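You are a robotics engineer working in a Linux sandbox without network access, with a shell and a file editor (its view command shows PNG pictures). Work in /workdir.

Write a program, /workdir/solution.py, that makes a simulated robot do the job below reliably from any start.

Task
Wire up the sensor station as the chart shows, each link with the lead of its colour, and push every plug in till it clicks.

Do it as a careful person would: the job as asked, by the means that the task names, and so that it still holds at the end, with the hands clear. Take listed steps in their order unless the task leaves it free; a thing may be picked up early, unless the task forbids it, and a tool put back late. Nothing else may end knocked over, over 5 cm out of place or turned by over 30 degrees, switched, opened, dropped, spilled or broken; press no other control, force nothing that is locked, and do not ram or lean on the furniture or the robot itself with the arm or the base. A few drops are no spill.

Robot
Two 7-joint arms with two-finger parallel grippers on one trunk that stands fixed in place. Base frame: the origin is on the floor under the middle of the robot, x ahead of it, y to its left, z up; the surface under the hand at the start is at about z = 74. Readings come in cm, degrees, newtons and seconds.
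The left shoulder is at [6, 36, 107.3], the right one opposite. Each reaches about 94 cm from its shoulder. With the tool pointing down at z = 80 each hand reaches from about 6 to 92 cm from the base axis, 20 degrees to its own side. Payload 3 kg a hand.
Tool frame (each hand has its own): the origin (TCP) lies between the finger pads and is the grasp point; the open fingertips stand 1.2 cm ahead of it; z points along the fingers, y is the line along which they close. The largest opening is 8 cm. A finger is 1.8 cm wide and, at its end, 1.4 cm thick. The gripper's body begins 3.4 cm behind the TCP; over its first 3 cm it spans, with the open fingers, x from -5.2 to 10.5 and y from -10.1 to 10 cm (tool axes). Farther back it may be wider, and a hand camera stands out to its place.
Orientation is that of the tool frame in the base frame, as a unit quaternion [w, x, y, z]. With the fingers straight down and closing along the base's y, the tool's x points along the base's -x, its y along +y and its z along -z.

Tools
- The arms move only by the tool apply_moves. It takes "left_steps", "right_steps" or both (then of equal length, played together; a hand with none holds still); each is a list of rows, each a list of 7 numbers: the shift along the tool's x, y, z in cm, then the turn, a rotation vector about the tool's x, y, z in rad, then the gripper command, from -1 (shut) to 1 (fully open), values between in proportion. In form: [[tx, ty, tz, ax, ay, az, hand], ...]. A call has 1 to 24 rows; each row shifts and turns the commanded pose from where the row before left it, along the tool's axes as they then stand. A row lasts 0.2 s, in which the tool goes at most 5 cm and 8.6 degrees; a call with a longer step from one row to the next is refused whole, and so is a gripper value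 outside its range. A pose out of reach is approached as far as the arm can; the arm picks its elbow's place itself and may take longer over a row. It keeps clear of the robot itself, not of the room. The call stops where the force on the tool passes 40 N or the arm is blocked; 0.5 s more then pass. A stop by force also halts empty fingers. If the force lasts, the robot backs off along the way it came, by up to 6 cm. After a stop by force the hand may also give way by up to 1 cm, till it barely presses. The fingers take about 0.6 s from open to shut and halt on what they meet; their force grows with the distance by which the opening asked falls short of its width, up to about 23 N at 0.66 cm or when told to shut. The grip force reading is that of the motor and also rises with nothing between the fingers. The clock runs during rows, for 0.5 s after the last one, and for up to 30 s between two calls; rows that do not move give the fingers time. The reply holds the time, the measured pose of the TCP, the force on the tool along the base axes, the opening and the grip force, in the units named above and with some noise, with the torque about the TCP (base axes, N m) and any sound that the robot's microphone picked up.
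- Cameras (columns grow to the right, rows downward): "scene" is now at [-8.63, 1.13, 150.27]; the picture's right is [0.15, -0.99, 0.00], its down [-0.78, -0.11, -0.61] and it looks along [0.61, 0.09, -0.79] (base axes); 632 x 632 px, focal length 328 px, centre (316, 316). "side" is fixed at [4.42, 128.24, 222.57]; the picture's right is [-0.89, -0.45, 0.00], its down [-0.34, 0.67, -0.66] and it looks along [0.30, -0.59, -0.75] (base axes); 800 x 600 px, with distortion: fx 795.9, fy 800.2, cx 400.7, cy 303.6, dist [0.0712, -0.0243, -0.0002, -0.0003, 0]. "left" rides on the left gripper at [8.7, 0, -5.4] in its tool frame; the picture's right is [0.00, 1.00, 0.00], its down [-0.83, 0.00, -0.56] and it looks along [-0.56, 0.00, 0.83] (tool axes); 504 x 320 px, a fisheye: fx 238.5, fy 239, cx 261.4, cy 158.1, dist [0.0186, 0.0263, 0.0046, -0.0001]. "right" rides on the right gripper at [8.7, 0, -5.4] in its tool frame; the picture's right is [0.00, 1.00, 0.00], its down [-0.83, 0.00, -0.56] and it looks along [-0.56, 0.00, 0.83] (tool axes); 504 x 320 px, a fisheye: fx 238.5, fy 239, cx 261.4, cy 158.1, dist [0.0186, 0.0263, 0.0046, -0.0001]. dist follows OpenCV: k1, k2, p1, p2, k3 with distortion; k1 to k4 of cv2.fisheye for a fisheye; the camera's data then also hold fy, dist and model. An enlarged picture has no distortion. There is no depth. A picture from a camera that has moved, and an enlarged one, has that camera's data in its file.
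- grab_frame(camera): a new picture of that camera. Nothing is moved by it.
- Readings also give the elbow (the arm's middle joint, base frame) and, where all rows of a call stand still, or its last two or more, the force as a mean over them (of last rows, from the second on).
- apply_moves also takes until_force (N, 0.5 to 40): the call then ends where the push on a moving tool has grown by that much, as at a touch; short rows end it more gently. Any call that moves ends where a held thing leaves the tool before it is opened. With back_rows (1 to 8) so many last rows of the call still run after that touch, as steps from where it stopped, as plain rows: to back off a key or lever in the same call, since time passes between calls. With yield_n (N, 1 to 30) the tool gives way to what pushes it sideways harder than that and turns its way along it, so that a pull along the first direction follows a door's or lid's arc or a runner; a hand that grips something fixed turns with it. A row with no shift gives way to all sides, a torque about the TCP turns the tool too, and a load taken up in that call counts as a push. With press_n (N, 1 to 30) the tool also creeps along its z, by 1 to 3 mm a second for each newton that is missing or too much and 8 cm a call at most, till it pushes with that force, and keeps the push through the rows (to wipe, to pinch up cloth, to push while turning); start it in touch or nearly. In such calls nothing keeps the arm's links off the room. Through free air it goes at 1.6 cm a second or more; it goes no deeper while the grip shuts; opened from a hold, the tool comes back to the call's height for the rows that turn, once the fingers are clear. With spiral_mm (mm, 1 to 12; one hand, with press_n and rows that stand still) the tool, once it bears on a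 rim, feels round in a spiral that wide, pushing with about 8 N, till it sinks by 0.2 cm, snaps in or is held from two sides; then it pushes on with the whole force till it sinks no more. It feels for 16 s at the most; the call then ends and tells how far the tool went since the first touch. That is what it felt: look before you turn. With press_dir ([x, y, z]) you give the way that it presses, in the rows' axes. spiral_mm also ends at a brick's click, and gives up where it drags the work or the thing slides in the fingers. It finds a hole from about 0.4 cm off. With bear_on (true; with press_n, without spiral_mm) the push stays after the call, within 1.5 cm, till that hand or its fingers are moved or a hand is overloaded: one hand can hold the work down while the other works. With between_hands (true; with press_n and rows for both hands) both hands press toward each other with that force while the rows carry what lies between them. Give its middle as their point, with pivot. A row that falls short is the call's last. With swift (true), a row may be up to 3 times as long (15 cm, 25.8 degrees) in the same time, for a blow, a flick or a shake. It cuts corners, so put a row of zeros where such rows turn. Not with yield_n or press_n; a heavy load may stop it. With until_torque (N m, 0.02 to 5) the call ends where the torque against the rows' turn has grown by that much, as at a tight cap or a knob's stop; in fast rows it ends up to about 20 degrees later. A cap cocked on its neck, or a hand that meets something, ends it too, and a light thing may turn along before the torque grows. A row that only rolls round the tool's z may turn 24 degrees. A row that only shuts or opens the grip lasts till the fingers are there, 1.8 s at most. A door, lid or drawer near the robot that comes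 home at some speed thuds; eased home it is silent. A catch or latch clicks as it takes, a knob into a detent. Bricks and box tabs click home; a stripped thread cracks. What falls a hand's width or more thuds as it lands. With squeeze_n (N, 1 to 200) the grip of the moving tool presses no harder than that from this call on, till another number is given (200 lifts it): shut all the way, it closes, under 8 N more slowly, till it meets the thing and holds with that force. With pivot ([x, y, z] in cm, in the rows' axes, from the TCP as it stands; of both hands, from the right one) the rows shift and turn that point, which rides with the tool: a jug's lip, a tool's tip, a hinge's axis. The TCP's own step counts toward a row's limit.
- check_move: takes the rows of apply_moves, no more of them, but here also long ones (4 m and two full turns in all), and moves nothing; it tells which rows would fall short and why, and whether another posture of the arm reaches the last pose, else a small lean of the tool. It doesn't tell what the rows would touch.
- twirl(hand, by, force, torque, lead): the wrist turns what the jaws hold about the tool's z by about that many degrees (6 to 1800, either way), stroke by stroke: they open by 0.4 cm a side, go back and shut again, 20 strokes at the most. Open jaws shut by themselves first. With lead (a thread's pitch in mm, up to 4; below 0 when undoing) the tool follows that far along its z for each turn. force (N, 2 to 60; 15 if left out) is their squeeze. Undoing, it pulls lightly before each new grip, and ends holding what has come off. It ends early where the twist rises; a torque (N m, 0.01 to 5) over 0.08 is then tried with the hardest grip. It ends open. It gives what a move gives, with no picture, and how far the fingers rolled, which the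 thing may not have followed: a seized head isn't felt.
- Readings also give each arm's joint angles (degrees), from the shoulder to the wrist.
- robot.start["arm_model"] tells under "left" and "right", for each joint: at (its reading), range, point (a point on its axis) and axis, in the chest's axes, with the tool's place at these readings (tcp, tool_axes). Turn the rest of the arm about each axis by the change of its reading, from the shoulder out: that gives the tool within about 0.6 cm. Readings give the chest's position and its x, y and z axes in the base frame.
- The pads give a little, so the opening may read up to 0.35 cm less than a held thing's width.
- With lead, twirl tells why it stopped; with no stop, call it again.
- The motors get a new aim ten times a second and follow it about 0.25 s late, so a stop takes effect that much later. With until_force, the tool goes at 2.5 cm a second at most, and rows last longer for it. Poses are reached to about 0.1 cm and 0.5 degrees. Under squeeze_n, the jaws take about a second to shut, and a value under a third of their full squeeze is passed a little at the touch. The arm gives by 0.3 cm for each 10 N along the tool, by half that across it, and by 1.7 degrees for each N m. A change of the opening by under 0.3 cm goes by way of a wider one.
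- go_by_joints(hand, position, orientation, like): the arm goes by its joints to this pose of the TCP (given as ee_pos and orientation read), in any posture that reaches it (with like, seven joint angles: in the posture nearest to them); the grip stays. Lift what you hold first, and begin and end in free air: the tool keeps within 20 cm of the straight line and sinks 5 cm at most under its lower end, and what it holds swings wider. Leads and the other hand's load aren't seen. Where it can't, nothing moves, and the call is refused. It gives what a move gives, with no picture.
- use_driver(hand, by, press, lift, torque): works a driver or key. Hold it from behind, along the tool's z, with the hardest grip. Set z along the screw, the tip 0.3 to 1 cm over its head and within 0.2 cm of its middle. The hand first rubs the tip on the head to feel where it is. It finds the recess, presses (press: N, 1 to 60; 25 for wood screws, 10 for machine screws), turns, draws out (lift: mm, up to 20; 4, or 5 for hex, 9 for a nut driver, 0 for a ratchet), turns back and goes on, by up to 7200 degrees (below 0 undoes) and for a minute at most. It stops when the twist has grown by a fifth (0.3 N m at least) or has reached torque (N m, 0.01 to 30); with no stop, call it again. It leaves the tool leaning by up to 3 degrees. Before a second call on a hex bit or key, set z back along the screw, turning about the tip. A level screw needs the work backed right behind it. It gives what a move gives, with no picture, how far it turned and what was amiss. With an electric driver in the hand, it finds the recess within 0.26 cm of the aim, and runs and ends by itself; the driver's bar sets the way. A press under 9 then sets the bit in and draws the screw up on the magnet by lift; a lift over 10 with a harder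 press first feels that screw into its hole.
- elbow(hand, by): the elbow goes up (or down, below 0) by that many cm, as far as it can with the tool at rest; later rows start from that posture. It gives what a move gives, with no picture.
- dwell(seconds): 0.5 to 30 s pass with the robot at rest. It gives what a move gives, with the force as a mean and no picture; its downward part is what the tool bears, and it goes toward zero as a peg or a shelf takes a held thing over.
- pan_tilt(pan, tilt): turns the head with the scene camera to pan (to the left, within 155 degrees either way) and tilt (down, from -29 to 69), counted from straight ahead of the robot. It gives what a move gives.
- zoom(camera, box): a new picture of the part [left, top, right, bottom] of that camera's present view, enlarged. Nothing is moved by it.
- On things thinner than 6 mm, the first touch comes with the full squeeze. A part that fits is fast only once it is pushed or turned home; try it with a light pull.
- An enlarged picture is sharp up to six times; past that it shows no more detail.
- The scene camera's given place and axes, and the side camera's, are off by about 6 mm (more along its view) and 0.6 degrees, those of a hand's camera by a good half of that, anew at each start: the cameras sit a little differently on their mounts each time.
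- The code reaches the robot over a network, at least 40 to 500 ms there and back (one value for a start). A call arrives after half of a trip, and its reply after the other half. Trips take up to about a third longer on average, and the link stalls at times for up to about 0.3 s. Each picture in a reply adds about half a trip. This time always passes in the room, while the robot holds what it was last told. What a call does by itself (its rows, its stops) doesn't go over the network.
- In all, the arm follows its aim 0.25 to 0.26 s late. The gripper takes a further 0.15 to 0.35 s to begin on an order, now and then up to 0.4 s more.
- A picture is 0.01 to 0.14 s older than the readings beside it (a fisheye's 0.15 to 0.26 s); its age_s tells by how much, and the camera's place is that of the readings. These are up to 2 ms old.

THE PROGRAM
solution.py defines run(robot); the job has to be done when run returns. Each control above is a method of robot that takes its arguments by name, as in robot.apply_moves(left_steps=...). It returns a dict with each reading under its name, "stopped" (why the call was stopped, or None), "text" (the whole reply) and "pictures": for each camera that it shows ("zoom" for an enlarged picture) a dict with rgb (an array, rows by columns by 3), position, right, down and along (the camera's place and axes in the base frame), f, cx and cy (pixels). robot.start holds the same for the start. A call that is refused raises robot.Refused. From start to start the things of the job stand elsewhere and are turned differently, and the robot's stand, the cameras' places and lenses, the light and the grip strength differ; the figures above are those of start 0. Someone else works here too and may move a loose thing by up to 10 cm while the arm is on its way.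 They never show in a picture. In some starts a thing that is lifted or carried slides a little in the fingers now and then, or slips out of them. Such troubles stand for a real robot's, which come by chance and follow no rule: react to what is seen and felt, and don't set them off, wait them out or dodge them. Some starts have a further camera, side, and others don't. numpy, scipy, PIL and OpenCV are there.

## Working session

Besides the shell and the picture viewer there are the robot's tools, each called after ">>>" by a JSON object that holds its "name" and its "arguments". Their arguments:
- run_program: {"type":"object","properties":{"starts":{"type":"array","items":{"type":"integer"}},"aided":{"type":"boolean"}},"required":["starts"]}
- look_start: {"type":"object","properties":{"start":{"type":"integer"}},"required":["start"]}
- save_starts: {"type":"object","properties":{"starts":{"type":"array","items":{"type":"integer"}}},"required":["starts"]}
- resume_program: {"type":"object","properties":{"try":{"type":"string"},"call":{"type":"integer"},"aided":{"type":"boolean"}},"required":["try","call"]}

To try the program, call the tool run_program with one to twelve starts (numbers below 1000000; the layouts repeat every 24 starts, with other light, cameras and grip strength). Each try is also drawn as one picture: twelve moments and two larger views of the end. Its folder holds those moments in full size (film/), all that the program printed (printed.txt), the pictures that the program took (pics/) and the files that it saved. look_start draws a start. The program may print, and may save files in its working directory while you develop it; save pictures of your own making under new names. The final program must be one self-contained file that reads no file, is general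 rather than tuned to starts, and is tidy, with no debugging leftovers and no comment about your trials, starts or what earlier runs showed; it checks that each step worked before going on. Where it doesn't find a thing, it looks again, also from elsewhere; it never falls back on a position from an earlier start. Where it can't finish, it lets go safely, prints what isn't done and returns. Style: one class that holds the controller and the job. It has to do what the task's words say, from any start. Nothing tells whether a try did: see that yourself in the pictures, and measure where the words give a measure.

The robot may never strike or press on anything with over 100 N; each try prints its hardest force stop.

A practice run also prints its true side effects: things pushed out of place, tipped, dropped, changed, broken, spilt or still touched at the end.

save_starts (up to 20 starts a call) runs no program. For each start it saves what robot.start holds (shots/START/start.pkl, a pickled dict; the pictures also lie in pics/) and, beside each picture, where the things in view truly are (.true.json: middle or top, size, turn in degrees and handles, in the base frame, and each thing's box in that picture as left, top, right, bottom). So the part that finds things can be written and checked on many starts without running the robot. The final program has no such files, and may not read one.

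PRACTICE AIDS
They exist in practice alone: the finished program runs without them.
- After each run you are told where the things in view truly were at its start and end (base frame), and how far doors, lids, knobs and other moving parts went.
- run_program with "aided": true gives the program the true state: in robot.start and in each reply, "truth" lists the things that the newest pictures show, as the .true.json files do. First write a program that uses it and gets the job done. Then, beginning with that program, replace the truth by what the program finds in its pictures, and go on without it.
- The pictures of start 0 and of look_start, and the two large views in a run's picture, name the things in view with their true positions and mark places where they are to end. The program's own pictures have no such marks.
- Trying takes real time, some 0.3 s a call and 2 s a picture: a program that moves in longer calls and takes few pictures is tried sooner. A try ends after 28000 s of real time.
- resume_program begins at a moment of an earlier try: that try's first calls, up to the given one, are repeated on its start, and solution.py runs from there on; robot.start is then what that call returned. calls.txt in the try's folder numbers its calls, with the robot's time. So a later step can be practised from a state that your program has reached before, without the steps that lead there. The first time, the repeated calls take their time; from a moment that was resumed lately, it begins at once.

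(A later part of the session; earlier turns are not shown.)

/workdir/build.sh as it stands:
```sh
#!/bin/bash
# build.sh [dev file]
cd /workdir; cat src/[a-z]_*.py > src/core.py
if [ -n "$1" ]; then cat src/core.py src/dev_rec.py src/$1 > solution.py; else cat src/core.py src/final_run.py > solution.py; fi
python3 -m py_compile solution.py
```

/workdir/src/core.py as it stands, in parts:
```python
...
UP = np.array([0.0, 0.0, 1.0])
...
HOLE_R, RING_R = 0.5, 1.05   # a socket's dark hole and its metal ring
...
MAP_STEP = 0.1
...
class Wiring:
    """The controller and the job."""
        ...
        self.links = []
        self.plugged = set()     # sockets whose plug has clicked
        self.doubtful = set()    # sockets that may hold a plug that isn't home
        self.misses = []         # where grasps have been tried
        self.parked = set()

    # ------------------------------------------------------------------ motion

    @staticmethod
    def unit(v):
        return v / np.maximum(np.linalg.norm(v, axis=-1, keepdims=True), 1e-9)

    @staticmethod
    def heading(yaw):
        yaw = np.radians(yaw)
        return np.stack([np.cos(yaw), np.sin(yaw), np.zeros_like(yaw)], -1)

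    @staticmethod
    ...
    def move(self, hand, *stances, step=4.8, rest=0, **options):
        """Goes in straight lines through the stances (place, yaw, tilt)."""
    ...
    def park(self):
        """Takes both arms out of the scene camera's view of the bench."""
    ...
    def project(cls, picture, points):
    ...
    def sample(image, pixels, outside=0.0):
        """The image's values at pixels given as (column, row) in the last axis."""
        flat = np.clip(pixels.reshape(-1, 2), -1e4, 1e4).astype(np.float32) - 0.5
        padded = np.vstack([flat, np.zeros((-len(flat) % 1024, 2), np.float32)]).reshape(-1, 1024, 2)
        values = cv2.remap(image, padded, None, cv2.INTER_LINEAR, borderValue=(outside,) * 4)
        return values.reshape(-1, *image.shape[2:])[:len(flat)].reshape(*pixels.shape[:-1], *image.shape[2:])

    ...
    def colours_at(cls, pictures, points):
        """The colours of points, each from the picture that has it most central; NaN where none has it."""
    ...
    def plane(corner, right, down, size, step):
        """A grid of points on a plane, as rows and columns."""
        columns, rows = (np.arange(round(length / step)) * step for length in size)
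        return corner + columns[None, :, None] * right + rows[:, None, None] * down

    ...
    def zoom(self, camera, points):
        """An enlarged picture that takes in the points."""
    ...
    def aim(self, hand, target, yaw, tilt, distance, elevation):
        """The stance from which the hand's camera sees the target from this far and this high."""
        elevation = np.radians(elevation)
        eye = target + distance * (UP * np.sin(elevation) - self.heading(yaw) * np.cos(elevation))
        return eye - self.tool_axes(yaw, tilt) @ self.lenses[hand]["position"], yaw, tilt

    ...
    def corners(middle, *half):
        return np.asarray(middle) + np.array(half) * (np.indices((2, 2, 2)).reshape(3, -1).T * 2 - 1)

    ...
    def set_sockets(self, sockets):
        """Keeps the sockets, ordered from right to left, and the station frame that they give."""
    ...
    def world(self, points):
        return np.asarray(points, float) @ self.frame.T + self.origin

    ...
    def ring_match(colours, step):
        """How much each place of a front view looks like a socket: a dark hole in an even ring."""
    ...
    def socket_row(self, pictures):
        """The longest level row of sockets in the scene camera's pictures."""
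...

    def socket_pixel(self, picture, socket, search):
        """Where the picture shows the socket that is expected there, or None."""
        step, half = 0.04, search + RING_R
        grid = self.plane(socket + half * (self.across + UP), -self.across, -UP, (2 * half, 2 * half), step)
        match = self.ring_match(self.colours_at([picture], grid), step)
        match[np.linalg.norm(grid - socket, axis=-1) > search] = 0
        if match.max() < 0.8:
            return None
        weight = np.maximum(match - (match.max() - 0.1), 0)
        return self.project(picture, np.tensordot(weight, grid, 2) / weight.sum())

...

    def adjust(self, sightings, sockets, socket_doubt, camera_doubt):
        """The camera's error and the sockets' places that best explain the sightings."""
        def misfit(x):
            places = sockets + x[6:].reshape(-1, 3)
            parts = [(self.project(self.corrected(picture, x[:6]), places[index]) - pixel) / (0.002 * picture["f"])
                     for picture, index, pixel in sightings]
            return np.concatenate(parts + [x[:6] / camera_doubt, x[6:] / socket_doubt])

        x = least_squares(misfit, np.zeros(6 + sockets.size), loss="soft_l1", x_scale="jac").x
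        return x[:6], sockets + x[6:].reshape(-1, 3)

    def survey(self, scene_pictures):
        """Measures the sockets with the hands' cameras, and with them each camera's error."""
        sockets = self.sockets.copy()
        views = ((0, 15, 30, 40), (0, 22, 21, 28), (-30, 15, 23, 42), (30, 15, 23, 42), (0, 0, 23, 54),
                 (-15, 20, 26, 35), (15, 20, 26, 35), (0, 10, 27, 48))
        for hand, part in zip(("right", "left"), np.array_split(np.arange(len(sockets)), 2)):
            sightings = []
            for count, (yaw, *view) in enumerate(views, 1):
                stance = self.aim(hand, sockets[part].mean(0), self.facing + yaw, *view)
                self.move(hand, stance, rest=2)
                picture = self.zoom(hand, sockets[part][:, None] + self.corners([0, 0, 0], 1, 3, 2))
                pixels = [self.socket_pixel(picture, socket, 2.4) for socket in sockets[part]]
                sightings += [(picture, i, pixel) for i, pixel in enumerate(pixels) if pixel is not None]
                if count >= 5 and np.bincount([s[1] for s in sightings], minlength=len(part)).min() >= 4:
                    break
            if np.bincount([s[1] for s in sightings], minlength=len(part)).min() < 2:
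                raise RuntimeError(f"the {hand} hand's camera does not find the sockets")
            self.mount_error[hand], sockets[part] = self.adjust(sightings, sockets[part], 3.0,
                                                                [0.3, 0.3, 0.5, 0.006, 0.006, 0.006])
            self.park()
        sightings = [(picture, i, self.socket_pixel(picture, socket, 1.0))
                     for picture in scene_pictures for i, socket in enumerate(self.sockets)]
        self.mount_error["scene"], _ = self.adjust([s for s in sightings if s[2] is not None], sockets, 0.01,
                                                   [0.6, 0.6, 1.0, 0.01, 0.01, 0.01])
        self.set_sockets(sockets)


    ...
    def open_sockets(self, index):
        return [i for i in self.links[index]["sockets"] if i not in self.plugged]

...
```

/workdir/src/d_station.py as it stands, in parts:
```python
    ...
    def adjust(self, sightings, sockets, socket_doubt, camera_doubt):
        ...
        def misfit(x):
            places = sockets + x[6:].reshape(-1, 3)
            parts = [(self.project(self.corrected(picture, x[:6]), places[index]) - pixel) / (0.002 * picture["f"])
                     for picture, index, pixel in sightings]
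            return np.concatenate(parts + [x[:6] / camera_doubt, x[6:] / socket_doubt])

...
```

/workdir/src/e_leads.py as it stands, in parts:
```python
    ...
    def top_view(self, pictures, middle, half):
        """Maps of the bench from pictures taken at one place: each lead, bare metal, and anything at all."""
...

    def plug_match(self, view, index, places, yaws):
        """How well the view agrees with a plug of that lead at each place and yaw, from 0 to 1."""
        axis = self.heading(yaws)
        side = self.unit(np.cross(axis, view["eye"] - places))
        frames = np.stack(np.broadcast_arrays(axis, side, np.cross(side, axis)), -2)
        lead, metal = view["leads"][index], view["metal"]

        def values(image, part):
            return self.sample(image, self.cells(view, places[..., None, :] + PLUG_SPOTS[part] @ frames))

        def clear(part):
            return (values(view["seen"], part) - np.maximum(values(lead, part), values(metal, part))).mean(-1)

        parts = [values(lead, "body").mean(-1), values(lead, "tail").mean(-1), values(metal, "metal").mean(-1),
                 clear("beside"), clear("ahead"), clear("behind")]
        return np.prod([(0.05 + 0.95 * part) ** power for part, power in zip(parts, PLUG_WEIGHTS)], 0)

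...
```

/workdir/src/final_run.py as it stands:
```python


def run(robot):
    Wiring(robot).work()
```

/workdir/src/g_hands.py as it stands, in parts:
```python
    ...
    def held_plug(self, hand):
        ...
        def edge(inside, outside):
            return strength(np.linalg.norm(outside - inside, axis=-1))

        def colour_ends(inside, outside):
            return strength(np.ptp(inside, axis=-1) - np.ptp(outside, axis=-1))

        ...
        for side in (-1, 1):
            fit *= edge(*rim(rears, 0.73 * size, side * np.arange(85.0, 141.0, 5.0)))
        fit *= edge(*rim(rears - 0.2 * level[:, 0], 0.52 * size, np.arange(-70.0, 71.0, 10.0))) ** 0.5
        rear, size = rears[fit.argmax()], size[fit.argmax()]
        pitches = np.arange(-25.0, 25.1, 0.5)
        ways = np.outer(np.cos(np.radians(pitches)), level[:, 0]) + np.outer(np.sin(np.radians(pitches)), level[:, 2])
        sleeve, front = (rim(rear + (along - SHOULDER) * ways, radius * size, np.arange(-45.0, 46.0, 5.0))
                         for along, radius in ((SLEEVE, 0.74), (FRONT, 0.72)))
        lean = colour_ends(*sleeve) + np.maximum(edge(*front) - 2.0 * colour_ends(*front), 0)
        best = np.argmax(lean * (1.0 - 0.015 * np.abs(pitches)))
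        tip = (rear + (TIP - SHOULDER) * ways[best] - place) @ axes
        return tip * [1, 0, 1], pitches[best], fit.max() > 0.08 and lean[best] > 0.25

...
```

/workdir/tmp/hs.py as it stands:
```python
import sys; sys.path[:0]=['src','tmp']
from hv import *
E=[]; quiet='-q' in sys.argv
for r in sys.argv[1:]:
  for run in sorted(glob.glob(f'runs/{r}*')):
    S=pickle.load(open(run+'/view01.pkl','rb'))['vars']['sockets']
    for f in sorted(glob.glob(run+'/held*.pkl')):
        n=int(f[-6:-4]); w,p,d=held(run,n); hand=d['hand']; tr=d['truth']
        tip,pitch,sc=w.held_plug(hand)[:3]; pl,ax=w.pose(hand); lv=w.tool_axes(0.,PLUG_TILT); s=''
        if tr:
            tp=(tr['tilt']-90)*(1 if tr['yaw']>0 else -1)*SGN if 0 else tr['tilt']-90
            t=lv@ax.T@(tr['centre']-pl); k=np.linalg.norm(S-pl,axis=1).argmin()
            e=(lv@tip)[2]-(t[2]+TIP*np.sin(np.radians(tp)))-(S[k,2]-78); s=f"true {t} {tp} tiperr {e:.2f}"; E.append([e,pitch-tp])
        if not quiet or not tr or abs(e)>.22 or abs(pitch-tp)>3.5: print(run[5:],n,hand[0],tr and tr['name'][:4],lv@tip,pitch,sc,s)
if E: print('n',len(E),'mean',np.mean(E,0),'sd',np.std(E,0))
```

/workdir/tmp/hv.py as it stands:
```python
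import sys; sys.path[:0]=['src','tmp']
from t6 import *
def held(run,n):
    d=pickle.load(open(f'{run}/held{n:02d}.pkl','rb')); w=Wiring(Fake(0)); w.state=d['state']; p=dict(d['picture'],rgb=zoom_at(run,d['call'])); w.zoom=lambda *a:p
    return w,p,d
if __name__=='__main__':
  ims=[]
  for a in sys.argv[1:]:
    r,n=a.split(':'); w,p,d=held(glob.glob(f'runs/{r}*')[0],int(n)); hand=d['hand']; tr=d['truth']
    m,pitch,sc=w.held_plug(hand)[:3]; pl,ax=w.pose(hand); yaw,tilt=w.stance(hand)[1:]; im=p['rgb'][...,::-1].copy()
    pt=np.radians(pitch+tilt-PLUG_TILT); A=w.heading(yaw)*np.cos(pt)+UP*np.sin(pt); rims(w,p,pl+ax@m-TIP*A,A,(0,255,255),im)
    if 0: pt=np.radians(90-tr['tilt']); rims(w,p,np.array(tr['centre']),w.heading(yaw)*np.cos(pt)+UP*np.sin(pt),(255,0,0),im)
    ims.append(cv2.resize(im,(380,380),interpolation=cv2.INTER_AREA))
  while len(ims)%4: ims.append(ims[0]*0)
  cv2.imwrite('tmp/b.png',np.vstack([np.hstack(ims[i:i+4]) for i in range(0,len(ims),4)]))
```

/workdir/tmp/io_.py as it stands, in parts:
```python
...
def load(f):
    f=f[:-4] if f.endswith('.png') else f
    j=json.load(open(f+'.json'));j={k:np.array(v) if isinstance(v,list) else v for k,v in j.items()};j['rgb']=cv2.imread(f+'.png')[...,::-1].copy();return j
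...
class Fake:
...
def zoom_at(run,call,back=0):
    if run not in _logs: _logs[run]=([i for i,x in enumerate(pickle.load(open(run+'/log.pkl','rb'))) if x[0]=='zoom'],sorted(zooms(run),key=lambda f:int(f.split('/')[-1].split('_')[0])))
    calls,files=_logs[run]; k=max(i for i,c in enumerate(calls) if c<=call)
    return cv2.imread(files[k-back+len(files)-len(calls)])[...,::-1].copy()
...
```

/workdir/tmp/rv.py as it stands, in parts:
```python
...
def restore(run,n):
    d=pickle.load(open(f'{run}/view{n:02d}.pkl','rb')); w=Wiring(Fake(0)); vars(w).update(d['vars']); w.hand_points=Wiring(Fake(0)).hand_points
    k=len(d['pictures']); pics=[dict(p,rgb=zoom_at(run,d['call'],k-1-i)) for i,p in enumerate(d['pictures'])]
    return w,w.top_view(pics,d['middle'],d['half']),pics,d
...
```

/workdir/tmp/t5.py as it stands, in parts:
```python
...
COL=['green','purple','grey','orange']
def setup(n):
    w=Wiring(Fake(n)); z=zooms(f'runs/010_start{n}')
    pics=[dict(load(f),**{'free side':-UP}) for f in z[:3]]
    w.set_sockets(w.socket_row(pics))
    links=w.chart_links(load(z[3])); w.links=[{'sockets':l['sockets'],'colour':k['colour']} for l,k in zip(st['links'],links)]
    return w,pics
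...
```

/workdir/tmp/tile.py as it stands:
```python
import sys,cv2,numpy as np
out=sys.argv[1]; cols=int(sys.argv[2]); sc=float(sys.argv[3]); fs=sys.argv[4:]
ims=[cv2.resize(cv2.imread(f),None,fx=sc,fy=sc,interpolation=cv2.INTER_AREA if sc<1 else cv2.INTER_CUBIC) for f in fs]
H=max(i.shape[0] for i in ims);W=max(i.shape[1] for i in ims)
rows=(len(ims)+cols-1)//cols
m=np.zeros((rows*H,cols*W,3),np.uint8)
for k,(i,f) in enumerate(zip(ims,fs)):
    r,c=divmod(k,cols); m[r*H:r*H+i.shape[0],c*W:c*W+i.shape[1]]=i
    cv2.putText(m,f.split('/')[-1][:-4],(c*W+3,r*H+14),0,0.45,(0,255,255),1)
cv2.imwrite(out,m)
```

```bash
cd /workdir; python3 tmp/tile.py tmp/a.png 7 0.34 $(ls runs/017_start12/pics/*zoom.png) $(ls runs/017_start4/pics/*zoom.png)
```

```text
(no output)
```

View /workdir/tmp/a.png

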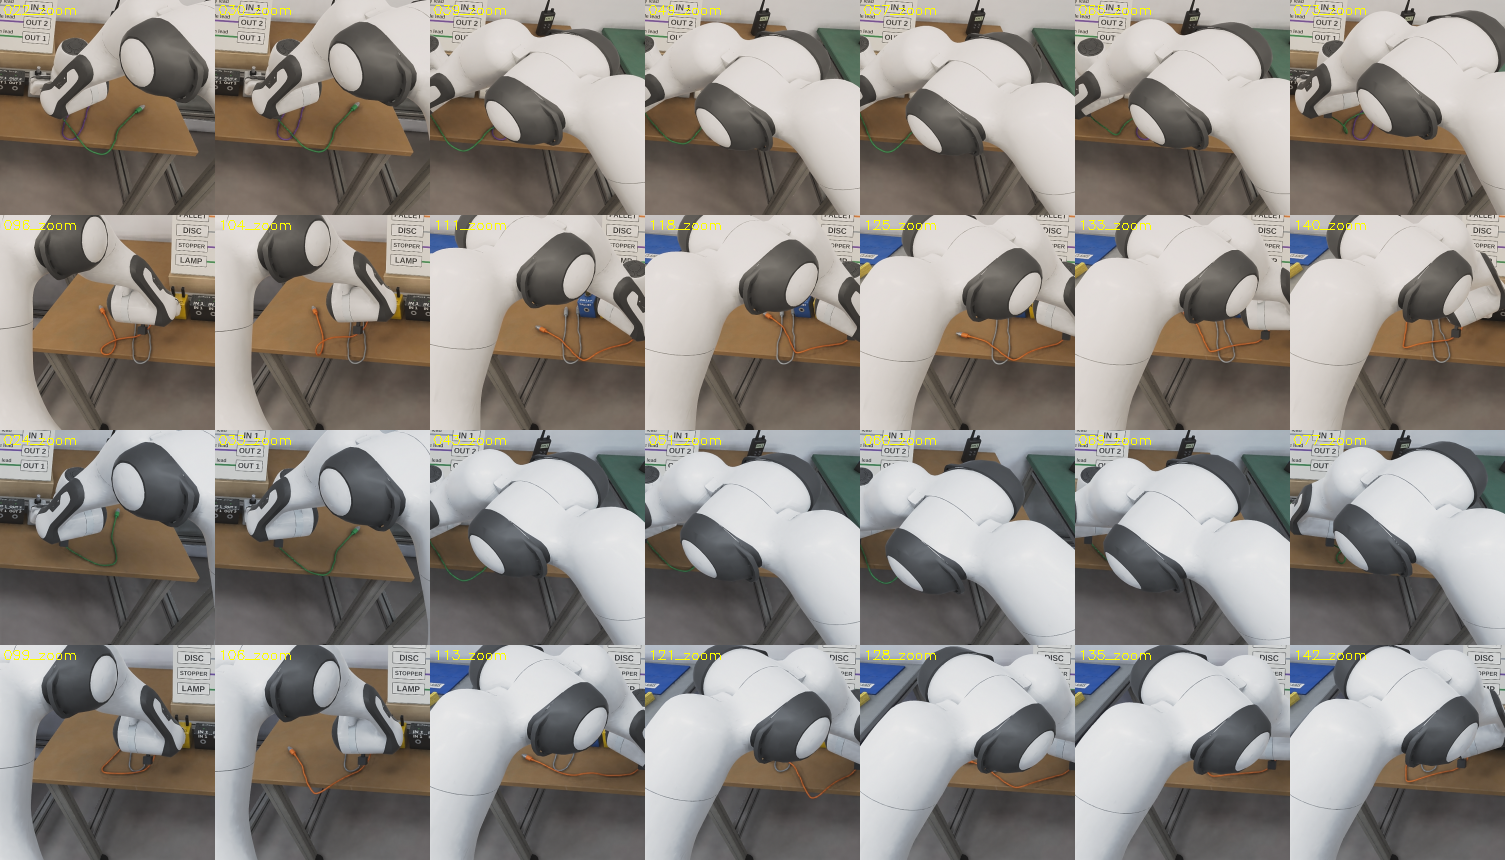

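```bash
cd /workdir && cp -r src src_014 && python3 - <<'E'
import re
def sub(f,a,b,n=1):
    s=open(f).read(); assert s.count(a)>=1,(f,a); open(f,'w').write(s.replace(a,b) if n==0 else s.replace(a,b,n))
def between(f,start,end,new):
    s=open(f).read(); i=s.index(start); j=s.index(end,i) if end else len(s); open(f,'w').write(s[:i]+new+s[j:])
# survey
between('src/d_station.py','    def socket_pixel(','    @staticmethod\n    def word_image','''    def sightings(self, picture, sockets, search):
        """Where the picture shows the sockets, all about equally far off, as (picture, number, pixel)."""
        step, half = 0.05, search + RING_R + 1.0
        offsets = self.plane(half * (self.across + UP), -self.across, -UP, (2 * half, 2 * half), step)
        matches = [self.ring_match(self.colours_at([picture], socket + offsets), step) for socket in sockets]
        votes = sum(cv2.dilate(np.maximum(match - 0.6, 0), np.ones((19, 19), np.uint8)) for match in matches)
        votes[np.linalg.norm(offsets, axis=-1) > search] = 0
        near = np.linalg.norm(offsets - offsets[votes >= votes.max()].mean(0), axis=-1) < 1.0
        found = []
        for number, (socket, match) in enumerate(zip(sockets, matches)):
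            weight = np.maximum(match[near] - (match[near].max() - 0.1), 0)
            if match[near].max() > 0.8:
                found.append((picture, number, self.project(picture, socket + np.average(offsets[near], 0, weight))))
        return found

''')
between('src/d_station.py','    def survey(',None,'''    def survey(self, scene_pictures):
        """Measures the sockets with the hands' cameras, and with them each camera's error."""
        sockets = self.sockets.copy()
        views = ((0, 15, 30, 40), (0, 22, 21, 28), (-30, 15, 23, 42), (30, 15, 23, 42), (0, 0, 23, 54),
                 (-15, 20, 26, 35), (15, 20, 26, 35), (0, 10, 27, 48))
        for hand, part in zip(("right", "left"), np.array_split(np.arange(len(sockets)), 2)):
            found, rough = [], self.sockets[part]
            for count, (yaw, *view) in enumerate(views, 1):
                self.move(hand, self.aim(hand, sockets[part].mean(0), self.facing + yaw, *view), rest=2)
                picture = self.zoom(hand, sockets[part][:, None] + self.corners([0, 0, 0], 1, 5 if count < 3 else 3, 2))
                found += self.sightings(picture, sockets[part], 4.5)
                error, sockets[part] = self.adjust(found, rough, 3.0, [0.3, 0.3, 0.5, 0.006, 0.006, 0.006])
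                fewest = np.bincount([number for _, number, _ in found], minlength=len(part)).min()
                if count >= 5 and fewest >= 4:
                    break
            if fewest < 2:
                raise RuntimeError(f"the {hand} hand's camera does not find the sockets")
            self.mount_error[hand] = error
            self.park()
        found = [sighting for picture in scene_pictures for sighting in self.sightings(picture, self.sockets, 1.0)]
        self.mount_error["scene"], _ = self.adjust(found, sockets, 0.01, [0.6, 0.6, 1.0, 0.01, 0.01, 0.01])
        self.set_sockets(sockets)

''')
sub('src/d_station.py','''    def adjust(self, sightings, sockets,''','''    def adjust(self, found, sockets,''')
sub('src/d_station.py','''for picture, index, pixel in sightings]''','''for picture, index, pixel in found]''')
E
./build.sh dev_job.py; cat > tmp/t9.py <<'E'
import sys,time; sys.path[:0]=['src','tmp']
from io_ import *; import core
from core import *
for run in sorted(sum((glob.glob(f'runs/{a}*') for a in sys.argv[1:]),[])):
    log=pickle.load(open(run+'/log.pkl','rb'))
    Z=[i for i,x in enumerate(log) if x[0]=='zoom']
    def pic(i): return dict(log[i][2]['pictures']['zoom'],rgb=zoom_at(run,i))
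    w=Wiring(Fake(0)); S=w.socket_row([pic(i) for i in Z[:3]]); w.set_sockets(S); out=S.copy(); t=time.time()
    for hand,part in(('right',slice(0,4)),('left',slice(4,8))):
        found=[]; n=[]
        I=[i for i in Z[6:22] if log[i][1]['camera']==hand]; I=[i for k,i in enumerate(I) if i-I[0]==2*k]
        for i in I:
            f=w.sightings(pic(i),out[part],4.5); n.append(len(f)); found+=f
            e,out[part]=w.adjust(found,S[part],3.0,[0.3,0.3,0.5,0.006,0.006,0.006])
        print(run[5:],hand,n,'rough off',(S[part]-out[part]).mean(0),'x',out[part][:,0],'z',out[part][:,2],'y',out[part][:,1])
    print('  scene',[len(w.sightings(pic(i),S,1.0)) for i in Z[4:6]],round(time.time()-t,1))
E
python3 tmp/t9.py 014 013
```

```text
013_start14 right [4, 4, 4, 4, 4] rough off [ 1.09 -1.44  0.05] x [69.   69.01 69.05 69.08] z [77.96 77.96 77.94 77.92] y [-12.88  -5.45   2.16   7.32]
013_start14 left [4, 4, 4, 4, 4, 4, 4, 4] rough off [ 1.22 -1.47  0.07] x [68.89 68.87 68.85 68.85] z [77.94 77.94 77.93 77.91] y [12.58 17.76 25.43 32.91]
  scene [6, 6] 10.2
013_start21 right [4, 4, 4, 4, 4] rough off [ 0.42  0.21 -0.01] x [69.05 69.02 68.98 68.95] z [77.98 78.   78.02 78.03] y [-13.03  -5.55   2.13   7.31]
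013_start21 left [4, 4, 4, 4, 4] rough off [ 0.38  0.62 -0.07] x [69.06 69.06 69.07 69.09] z [78.05 78.06 78.07 78.07] y [12.62 17.81 25.49 32.98]
  scene [6, 6] 5.4
014_start24 right [4, 4, 4, 4, 4] rough off [-0.7   0.79  0.  ] x [68.89 68.89 68.87 68.85] z [78.03 78.   77.98 77.97] y [-13.05  -5.59   2.09   7.27]
014_start24 left [4, 4, 4, 4, 4] rough off [-1.01  0.49  0.06] x [69.09 69.08 69.07 69.08] z [77.97 77.96 77.94 77.9 ] y [12.64 17.82 25.49 32.97]
  scene [5, 5] 5.2
014_start31 right [4, 4, 4, 4, 4] rough off [-0.86 -0.38 -0.06] x [68.91 68.93 68.94 68.94] z [78.08 78.07 78.05 78.04] y [-13.15  -5.65   2.07   7.29]
014_start31 left [4, 4, 4, 4, 4] rough off [-1.01 -0.5  -0.11] x [69.02 69.04 69.05 69.06] z [78.11 78.11 78.1  78.11] y [12.56 17.77 25.5  33.02]
  scene [6, 6] 4.3
014_start34 right [4, 4, 4, 4, 4, 4, 4, 4] rough off [ 1.68 -1.26  0.07] x [68.92 68.89 68.86 68.83] z [77.93 77.93 77.93 77.94] y [-12.99  -5.51   2.16   7.34]
014_start34 left [3, 3, 3, 3, 3, 3, 3, 3] rough off [ 1.25 -0.76 -0.01] x [69.08 69.05 69.01 70.77] z [78.01 78.01 78.02 78.  ] y [12.65 17.81 25.43 32.19]
  scene [6, 6] 11.7
014_start43 right [4, 4, 4, 4, 4] rough off [-0.08  0.87  0.08] x [69.05 69.03 69.   68.99] z [77.93 77.93 77.92 77.91] y [-13.14  -5.62   2.1    7.31]
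014_start43 left [4, 4, 4, 4, 4] rough off [-0.58  0.6   0.04] x [69.11 69.1  69.09 69.09] z [77.99 77.98 77.95 77.91] y [12.72 17.9  25.58 33.07]
  scene [6, 6] 6.0
```

```bash
cd /workdir && cat > tmp/t10.py <<'E'
import sys,time; sys.path[:0]=['src','tmp']
from io_ import *; from core import *
run='runs/014_start34'; log=pickle.load(open(run+'/log.pkl','rb'))
def pic(i): return dict(log[i][2]['pictures']['zoom'],rgb=zoom_at(run,i))
w=Wiring(Fake(0)); S=np.array([[69.05,10+v,78.] for v in(-23,-15.5,-7.8,-2.6,2.6,7.8,15.5,23)]); w.set_sockets(S); rows=[]
for i in (29,31,33,35,37):
    row=[];m=[]
    for s in S[4:]:
        g=w.plane(s+2*(w.across+UP),-w.across,-UP,(4,4),0.05); c=w.colours_at([pic(i)],g); m.append(w.ring_match(c,0.05)[25:55,25:55].max()); row.append(np.nan_to_num(c).astype(np.uint8)[...,::-1])
    rows.append(np.vstack(row)); print(i,np.array(m))
cv2.imwrite('tmp/a.png',cv2.resize(np.hstack(rows),None,fx=2,fy=2))
E
python3 tmp/t10.py
```

```text
29 [0.98 0.98 0.98 0.98]
31 [0.98 0.98 0.98 0.97]
33 [0.97 0.98 0.98 0.98]
35 [0.98 0.98 0.98 0.74]
37 [0.98 0.98 0.97 0.97]
```

View /workdir/tmp/a.png

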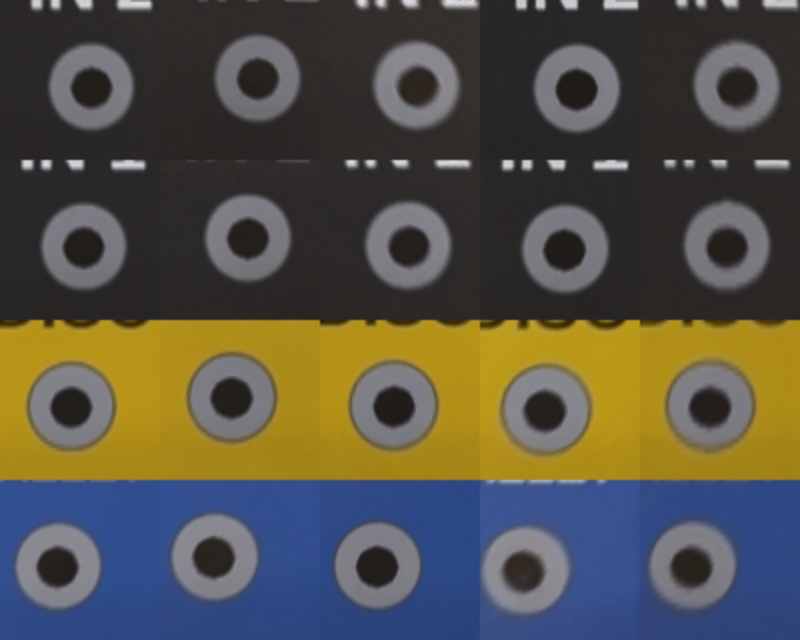

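```bash
cd /workdir && cat > tmp/ed.py <<'E'
def sub(f,a,b,n=1):
    f='src/'+f; s=open(f).read(); assert s.count(a)>=1,(f,a); open(f,'w').write(s.replace(a,b) if n==0 else s.replace(a,b,n))
def between(f,start,end,new):
    f='src/'+f; s=open(f).read(); i=s.index(start); j=s.index(end,i) if end else len(s); open(f,'w').write(s[:i]+new+s[j:])
E
python3 - <<'E'
import sys; sys.path[:0]=['tmp']
from ed import *
between('d_station.py','    def sightings(','    @staticmethod\n    def word_image','''    def sightings(self, picture, sockets, search):
        """Where the picture shows the sockets, all about equally far off, as (picture, number, pixel)."""
        step, half = 0.05, search + RING_R + 1.0
        offsets = self.plane(half * (self.across + UP), -self.across, -UP, (2 * half, 2 * half), step)
        matches = [self.ring_match(self.colours_at([picture], socket + offsets), step) for socket in sockets]
        votes = sum(cv2.dilate(np.maximum(match - 0.6, 0), np.ones((33, 33), np.uint8)) for match in matches)
        votes[np.linalg.norm(offsets, axis=-1) > search] = 0
        near = np.linalg.norm(offsets - offsets[votes >= votes.max()].mean(0), axis=-1) < 1.8
        found = []
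        for number, (socket, match) in enumerate(zip(sockets, matches)):
            weight = np.maximum(match[near] - (match[near].max() - 0.1), 0)
            if match[near].max() > 0.8:
                found.append((picture, number, self.project(picture, socket + np.average(offsets[near], 0, weight))))
        return found

''')
sub('d_station.py','''            return np.concatenate(parts + [x[:6] / camera_doubt, x[6:] / socket_doubt])''',
'''            shifts = (places - sockets) / socket_doubt
            return np.concatenate(parts + [x[:6] / camera_doubt, shifts.mean(0), 3.0 * np.diff(shifts, axis=0).ravel()])''')
E
./build.sh dev_job.py; python3 tmp/t9.py 014_start3 013_start14
```

```text
013_start14 right [4, 4, 4, 4, 4] rough off [ 1.09 -1.44  0.06] x [69.   69.01 69.05 69.08] z [77.95 77.95 77.94 77.92] y [-12.87  -5.45   2.16   7.32]
013_start14 left [4, 4, 4, 4, 4, 4, 4, 4] rough off [ 1.21 -1.47  0.07] x [68.89 68.88 68.86 68.85] z [77.95 77.94 77.93 77.91] y [12.58 17.76 25.43 32.91]
  scene [6, 6] 11.2
014_start31 right [4, 4, 4, 4, 4] rough off [-0.86 -0.38 -0.05] x [68.91 68.92 68.94 68.94] z [78.07 78.06 78.04 78.03] y [-13.16  -5.65   2.07   7.3 ]
014_start31 left [4, 4, 4, 4, 4] rough off [-1.01 -0.5  -0.11] x [69.02 69.04 69.05 69.06] z [78.11 78.11 78.1  78.12] y [12.56 17.77 25.5  33.02]
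  scene [6, 6] 6.9
014_start34 right [4, 4, 4, 4, 4, 4, 4, 4] rough off [ 1.68 -1.26  0.07] x [68.92 68.89 68.86 68.83] z [77.93 77.93 77.93 77.94] y [-12.99  -5.51   2.16   7.34]
014_start34 left [4, 4, 4, 4, 4, 4, 4, 4] rough off [ 1.71 -0.94 -0.03] x [69.04 69.03 69.01 68.98] z [78.04 78.04 78.03 78.03] y [12.59 17.78 25.46 32.93]
  scene [6, 6] 13.3
```

```bash
cd /workdir && python3 tmp/hs.py 011 012 013 014 -q 2>&1 | tail -12; python3 - <<'E'
import sys; sys.path[:0]=['tmp']
from ed import *
sub('g_hands.py','''        lean = colour_ends(*sleeve) + np.maximum(edge(*front) - 2.0 * colour_ends(*front), 0)
''','''        own = self.sample(image, self.project(picture, rear + 0.5 * level[:, 2]))
        own -= own.mean()
        stain = np.clip(np.minimum(sleeve[1] @ own, front[1] @ own) / (own @ own + 0.05), 0, 1).mean(-1)
        lean = colour_ends(*sleeve) + np.maximum(edge(*front) - 2.0 * colour_ends(*front), 0) - stain
''')
E
./build.sh dev_job.py; python3 tmp/hs.py 011 012 013 014 -q 2>&1 | tail -12
```

```text
Traceback (most recent call last):
  File "/workdir/tmp/hs.py", line 6, in <module>
    S=pickle.load(open(run+'/view01.pkl','rb'))['vars']['sockets']
                  ~~~~^^^^^^^^^^^^^^^^^^^^^^^^
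FileNotFoundError: [Errno 2] No such file or directory: 'runs/011_start10/view01.pkl'
Traceback (most recent call last):
  File "/workdir/tmp/hs.py", line 6, in <module>
    S=pickle.load(open(run+'/view01.pkl','rb'))['vars']['sockets']
                  ~~~~^^^^^^^^^^^^^^^^^^^^^^^^
FileNotFoundError: [Errno 2] No such file or directory: 'runs/011_start10/view01.pkl'
```

```bash
cd /workdir && ls runs/011_start10/*.pkl | head -3; python3 tmp/hs.py 012 013 014 -q 2>&1 | tail -12
```

```text
runs/011_start10/log.pkl
runs/011_start10/state.pkl
013_start14 3 l oran [ 3.59  0.   -1.1 ] -3.0 True true [ 1.26  0.02 -0.81] 1 tiperr 0.10
Traceback (most recent call last):
  File "/workdir/tmp/hs.py", line 6, in <module>
    S=pickle.load(open(run+'/view01.pkl','rb'))['vars']['sockets']
                  ~~~~^^^^^^^^^^^^^^^^^^^^^^^^
FileNotFoundError: [Errno 2] No such file or directory: 'runs/014_start34/view01.pkl'
```

```bash
cd /workdir && sed -i "s#    S=pickle.load#    if not glob.glob(run+'/view01.pkl'): continue\n    S=pickle.load#" tmp/hs.py; python3 tmp/hs.py 012 013 014 -q 2>&1 | tail -12; python3 tmp/hs.py 014_start31 014_start43 | grep gree
```

```text
013_start14 3 l oran [ 3.59  0.   -1.1 ] -3.0 True true [ 1.26  0.02 -0.81] 1 tiperr 0.10
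014_start43 3 r gree [ 3.59  0.   -0.89] -4.5 True true [ 1.17 -0.03 -0.73] 0 tiperr -0.09
n 40 mean [-0.01 -0.28] sd [0.1 1.7]
014_start31 3 r gree [ 3.6   0.   -0.52] 1.0 True true [ 1.03 -0.02 -0.69] 0 tiperr 0.09
014_start43 3 r gree [ 3.59  0.   -0.89] -4.5 True true [ 1.17 -0.03 -0.73] 0 tiperr -0.09
014_start43 4 l gree [ 3.6  0.  -0.7] 1.0 True true [ 1.02  0.05 -0.79] 1 tiperr 0.10
014_start43 5 r gree [ 3.6   0.   -0.72] 2.0 True true [ 0.94  0.06 -0.85] 1 tiperr 0.17
```

```bash
cd /workdir && cat tmp/t7.py tmp/t5.py | head -70
```

```text
import sys; sys.path[:0]=['src','tmp']
from t5 import *
ims=[]
for n in map(int,sys.argv[1:]):
    w,pics=setup(n); v=w.top_view(pics,w.world([2,0,0]),(29.,68.)); P=[]; A=[]
    for i,c in enumerate(COL):
        plugs=w.find_plugs(v,i)[:2]; P+=plugs; hands=[w.hand_for(v,i,p) for p in plugs]
        awk=[p for h,p in zip(hands,plugs) if not h]+[None]*(2-len(plugs))
        if any(hands): awk=[p for p in awk if w.may_snag(p)]
        t=time.time(); plans=[w.plan_drag(v,i,plugs,p) for p in awk]
        if awk: print(n,c[:4],hands,[p and round(p[0]) for p in plans],round(time.time()-t,1),end=' | ')
        plans=[p for p in plans if p]
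        if plans: A.append(min(plans,key=lambda p:p[0]))
    print()
    im=np.ascontiguousarray(draw(w,v,P,[])); H,W=im.shape[:2]
    def px(q): c=w.cells(v,np.r_[q[:2],74.23]); return (int(W-1-c[1]),int(H-1-c[0]))
    for _,h,a,b in A:
        cv2.arrowedLine(im,px(a[0]),px(b[0]),(255,255,0),2)
        for s in (a,b): cv2.line(im,px(s[0]-3*w.heading(s[1]+90)),px(s[0]+3*w.heading(s[1]+90)),(0,0,255),3)
    ims.append(im)
cv2.imwrite('tmp/a.png',cv2.resize(np.vstack([np.hstack(ims[i:i+2]) for i in range(0,len(ims),2)]),None,fx=.42,fy=.42,interpolation=cv2.INTER_AREA))
import sys,time; sys.path[:0]=['src','tmp']
from io_ import *; import core
from core import *
st=pickle.load(open('runs/011_start10/state.pkl','rb'))
COL=['green','purple','grey','orange']
def setup(n):
    w=Wiring(Fake(n)); z=zooms(f'runs/010_start{n}')
    pics=[dict(load(f),**{'free side':-UP}) for f in z[:3]]
    w.set_sockets(w.socket_row(pics))
    links=w.chart_links(load(z[3])); w.links=[{'sockets':l['sockets'],'colour':k['colour']} for l,k in zip(st['links'],links)]
    return w,pics
def draw(w,v,plugs,traces):
    im=np.zeros(v['metal'].shape+(3,),np.float32)+v['things'][...,None]*50
    for L,c in zip(v['leads'],[(0,200,0),(200,0,160),(150,150,150),(0,110,220)]): im+=L[...,None]*c
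    im=np.clip(im,0,255).astype(np.uint8).copy()
    for p,y,m in plugs:
        a,b=w.cells(v,np.array([p-2.75*w.heading(y),p+2.75*w.heading(y)])).astype(int); cv2.arrowedLine(im,tuple(a),tuple(b),(0,255,255),1)
    for t in traces:
        for q in w.cells(v,t).astype(int): cv2.circle(im,tuple(q),1,(0,0,255),-1)
    return im.transpose(1,0,2)[::-1,::-1]
if __name__=='__main__':
  ims=[]
  for n in map(int,sys.argv[1:]):
    w,pics=setup(n); t=time.time(); v=w.top_view(pics,w.world([2,0,0]),(29.,68.)); t1=time.time()-t
    T=truth(n); P=[];TR=[]
    core.PLUG_SURE=0.5
    s=''
    for i,c in enumerate(COL):
        pl=w.find_plugs(v,i); P+=pl
        tr=[x for x in T if x['name']==c+' plug']
        s+=f' | {c[:3]}'
        for p,y,m in pl:
            x=min(tr,key=lambda x:np.linalg.norm(np.array(x['centre'])-p)) if tr else None
            s+=f' {m:.2f}'+(f"({np.linalg.norm((np.array(x['centre'])-p)[:2]):.1f},{w.wrap(y-x['yaw']+90):.0f})" if x else '')
        TR+=w.loose_traces(v,i)
    print(n,f'{t1:.1f} {time.time()-t:.1f}s edge',(w.origin[0]-10-w.inland(w.world([-10,0,74]))).round(1),s,[len(t) for t in TR])
    ims.append(draw(w,v,P,TR))
  cv2.imwrite('tmp/a.png',cv2.resize(np.vstack([np.hstack(ims[i:i+2]) for i in range(0,len(ims),2)]),None,fx=.6,fy=.6,interpolation=cv2.INTER_AREA))
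```

```bash
cd /workdir && python3 - <<'E'
import sys; sys.path[:0]=['tmp']
from ed import *
sub('e_leads.py','''    def plug_match(''','''    def other_leads(self, view, index, plugged=None):
        """The map of all leads but this one; with plugged, of those alone that are, or aren't, wired up."""
        return np.max([0 * view["metal"]] + [lead for other, lead in enumerate(view["leads"]) if other != index
                                             and plugged in (None, not self.open_sockets(other))], 0)

    def buried(self, view, index):
        """The area in which other loose leads lie across this one."""
        spots = np.argwhere(self.other_leads(view, index, False) > 0.4)[:, ::-1] + 0.5
        lines = self.heading(np.arange(0.0, 180.0, 10.0))[:, None, :2] * np.array([[-2.0], [-1.2], [1.2], [2.0]])
        if not len(spots):
            return 0.0
        between = self.sample(view["leads"][index], spots[:, None, None] + lines / MAP_STEP).min(-1).max(-1)
        return np.sum((between > 0.5) * (self.sample(view["leads"][index], spots) < 0.2)) * MAP_STEP ** 2

    def plug_match(''')
E
./build.sh dev_job.py; cat > tmp/t11.py <<'E'
import sys; sys.path[:0]=['src','tmp']
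from t5 import *; from rv import restore
ims=[]
def one(name,w,v,pics):
    t=time.time(); cols=[COL[[0,1,5,4].index(min(l['sockets']))] for l in w.links]
    print(name,{c[:4]:round(w.buried(v,i),2) for i,c in enumerate(cols)},round(time.time()-t,1))
    g=w.plane(w.world([26,58,74.2]),-w.across,-w.inward,(116,48),0.16)
    im=np.nan_to_num(w.colours_at(pics,g)).astype(np.uint8)[...,::-1]; im=np.hstack([im[:,:220],im[:,-220:]]).copy(); cv2.putText(im,str(name),(4,16),0,.6,(0,255,255),2); ims.append(im)
for n in (1,3,7,15,17,21):
    w,pics=setup(n); one(n,w,w.top_view(pics,w.world([2,0,0]),(29.,68.)),pics)
for r in ('014_start24','014_start31','014_start43'):
    w,v,pics,d=restore('runs/'+r,1); one(r[-2:],w,v,pics)
cv2.imwrite('tmp/a.png',np.vstack([np.hstack(ims[i:i+3]) for i in range(0,9,3)]))
E
python3 tmp/t11.py
```

```text
1 {'gree': np.float64(0.0), 'purp': np.float64(0.0), 'grey': np.float64(0.0), 'oran': np.float64(0.0)} 0.2
3 {'gree': np.float64(0.0), 'purp': np.float64(0.0), 'grey': np.float64(0.0), 'oran': np.float64(0.0)} 0.2
7 {'gree': np.float64(0.7), 'purp': np.float64(0.01), 'grey': np.float64(0.46), 'oran': np.float64(0.01)} 0.2
15 {'gree': np.float64(0.0), 'purp': np.float64(0.28), 'grey': np.float64(0.0), 'oran': np.float64(0.0)} 0.2
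17 {'gree': np.float64(0.0), 'purp': np.float64(0.29), 'grey': np.float64(0.0), 'oran': np.float64(0.0)} 0.2
21 {'gree': np.float64(0.0), 'purp': np.float64(0.0), 'grey': np.float64(0.13), 'oran': np.float64(0.0)} 0.2
24 {'oran': np.float64(0.0), 'grey': np.float64(0.0), 'purp': np.float64(0.0), 'gree': np.float64(0.0)} 0.2
31 {'oran': np.float64(0.77), 'grey': np.float64(0.0), 'purp': np.float64(0.42), 'gree': np.float64(0.02)} 0.2
43 {'oran': np.float64(0.0), 'grey': np.float64(0.0), 'purp': np.float64(0.1), 'gree': np.float64(0.26)} 0.2
```

View /workdir/tmp/a.png

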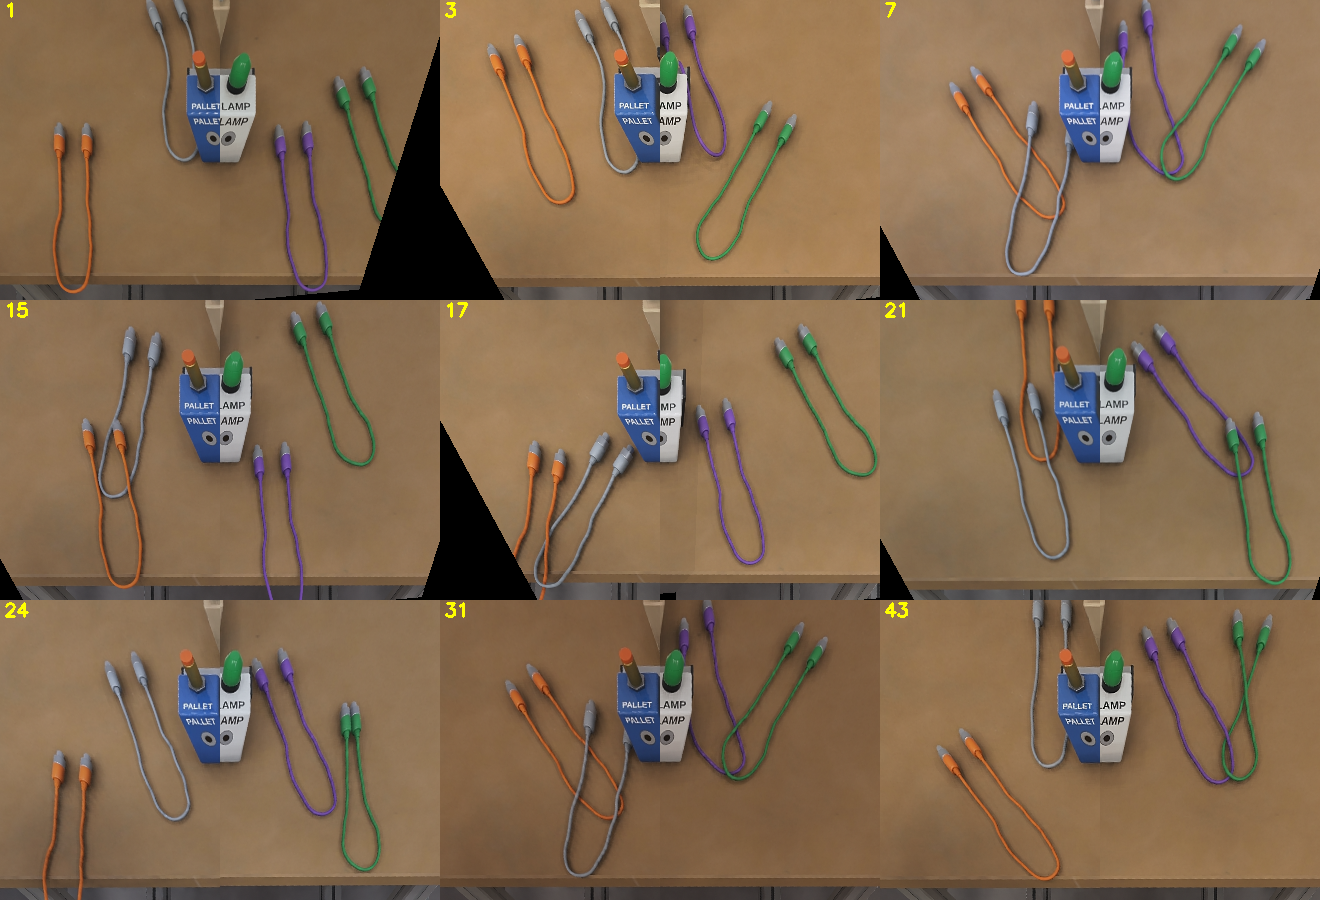

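```bash
cd /workdir && python3 - <<'E'
import sys; sys.path[:0]=['tmp']
from ed import *
between('e_leads.py','    def buried(','    def plug_match(','''    def buried(self, view, index, traces):
        """How much of a lead's traced cable lies under other loose leads."""
        others, total = self.other_leads(view, index, False), 0.0
        for trace in traces:
            cells = self.cells(view, np.linspace(trace[:-1], trace[1:], 10, endpoint=False))
            total += 0.1 * np.maximum(self.sample(others, cells) - self.sample(view["leads"][index], cells), 0).sum()
        return total

''')
E
./build.sh dev_job.py; sed -i 's/{c\[:4\]:round(w.buried(v,i),2) for i,c in enumerate(cols)}/[(l["colour"].astype(int).tolist(),float(round(w.buried(v,i,w.loose_traces(v,i)),2))) for i,l in enumerate(w.links)]/' tmp/t11.py; python3 tmp/t11.py
```

```text
1 [([196, 117, 60], 0.5799999833106995), ([141, 145, 148], 0.009999999776482582), ([111, 78, 148], 0.3400000035762787), ([62, 131, 79], 0.0)] 2.2
3 [([223, 140, 69], 0.0), ([175, 178, 178], 0.0), ([135, 95, 174], 0.3400000035762787), ([78, 160, 96], 0.10999999940395355)] 1.8
7 [([225, 139, 78], 4.840000152587891), ([166, 176, 194], 0.05000000074505806), ([133, 96, 195], 1.3200000524520874), ([74, 157, 105], 0.1599999964237213)] 1.6
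15 [([194, 120, 63], 0.05000000074505806), ([146, 153, 166], 2.9700000286102295), ([112, 80, 160], 0.20000000298023224), ([67, 140, 92], 0.0)] 2.3
17 [([217, 135, 72], 0.49000000953674316), ([162, 170, 180], 2.190000057220459), ([130, 94, 181], 0.0), ([73, 154, 98], 0.009999999776482582)] 1.7
21 [([197, 123, 66], 0.5), ([149, 160, 172], 0.009999999776482582), ([116, 83, 172], 4.320000171661377), ([63, 145, 91], 0.0)] 3.1
24 [([201, 125, 69], 0.0), ([151, 162, 178], 0.0), ([119, 86, 177], 0.0), ([67, 147, 97], 0.0)] 2.3
31 [([186, 104, 54], 4.590000152587891), ([132, 132, 137], 0.0), ([104, 71, 135], 1.350000023841858), ([60, 120, 74], 0.009999999776482582)] 2.2
43 [([206, 123, 62], 0.029999999329447746), ([152, 155, 160], 0.0), ([119, 82, 158], 1.1799999475479126), ([64, 135, 80], 2.4200000762939453)] 3.0
```

```bash
cd /workdir && python3 - <<'E'
import sys; sys.path[:0]=['tmp']
from ed import *
sub('e_leads.py','np.linspace(trace[:-1], trace[1:], 10, endpoint=False)','np.linspace(trace[2:-3], trace[3:-2], 10, endpoint=False)')
E
./build.sh dev_job.py; sed -i 's/float(round(w.buried(v,i,w.loose_traces(v,i)),2))/"%.2f"%w.buried(v,i,w.loose_traces(v,i))/; s/l\["colour"\].astype(int).tolist(),//' tmp/t11.py; python3 tmp/t11.py
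```

```text
1 ['0.00', '0.00', '0.00', '0.00'] 2.0
3 ['0.00', '0.00', '0.15', '0.00'] 2.6
7 ['4.69', '0.04', '1.32', '0.00'] 1.7
15 ['0.00', '2.97', '0.00', '0.00'] 2.1
17 ['0.00', '2.15', '0.00', '0.00'] 1.8
21 ['0.41', '0.00', '4.32', '0.00'] 3.1
24 ['0.00', '0.00', '0.00', '0.00'] 2.3
31 ['4.59', '0.00', '1.35', '0.00'] 2.5
43 ['0.00', '0.00', '1.18', '2.42'] 4.0
```

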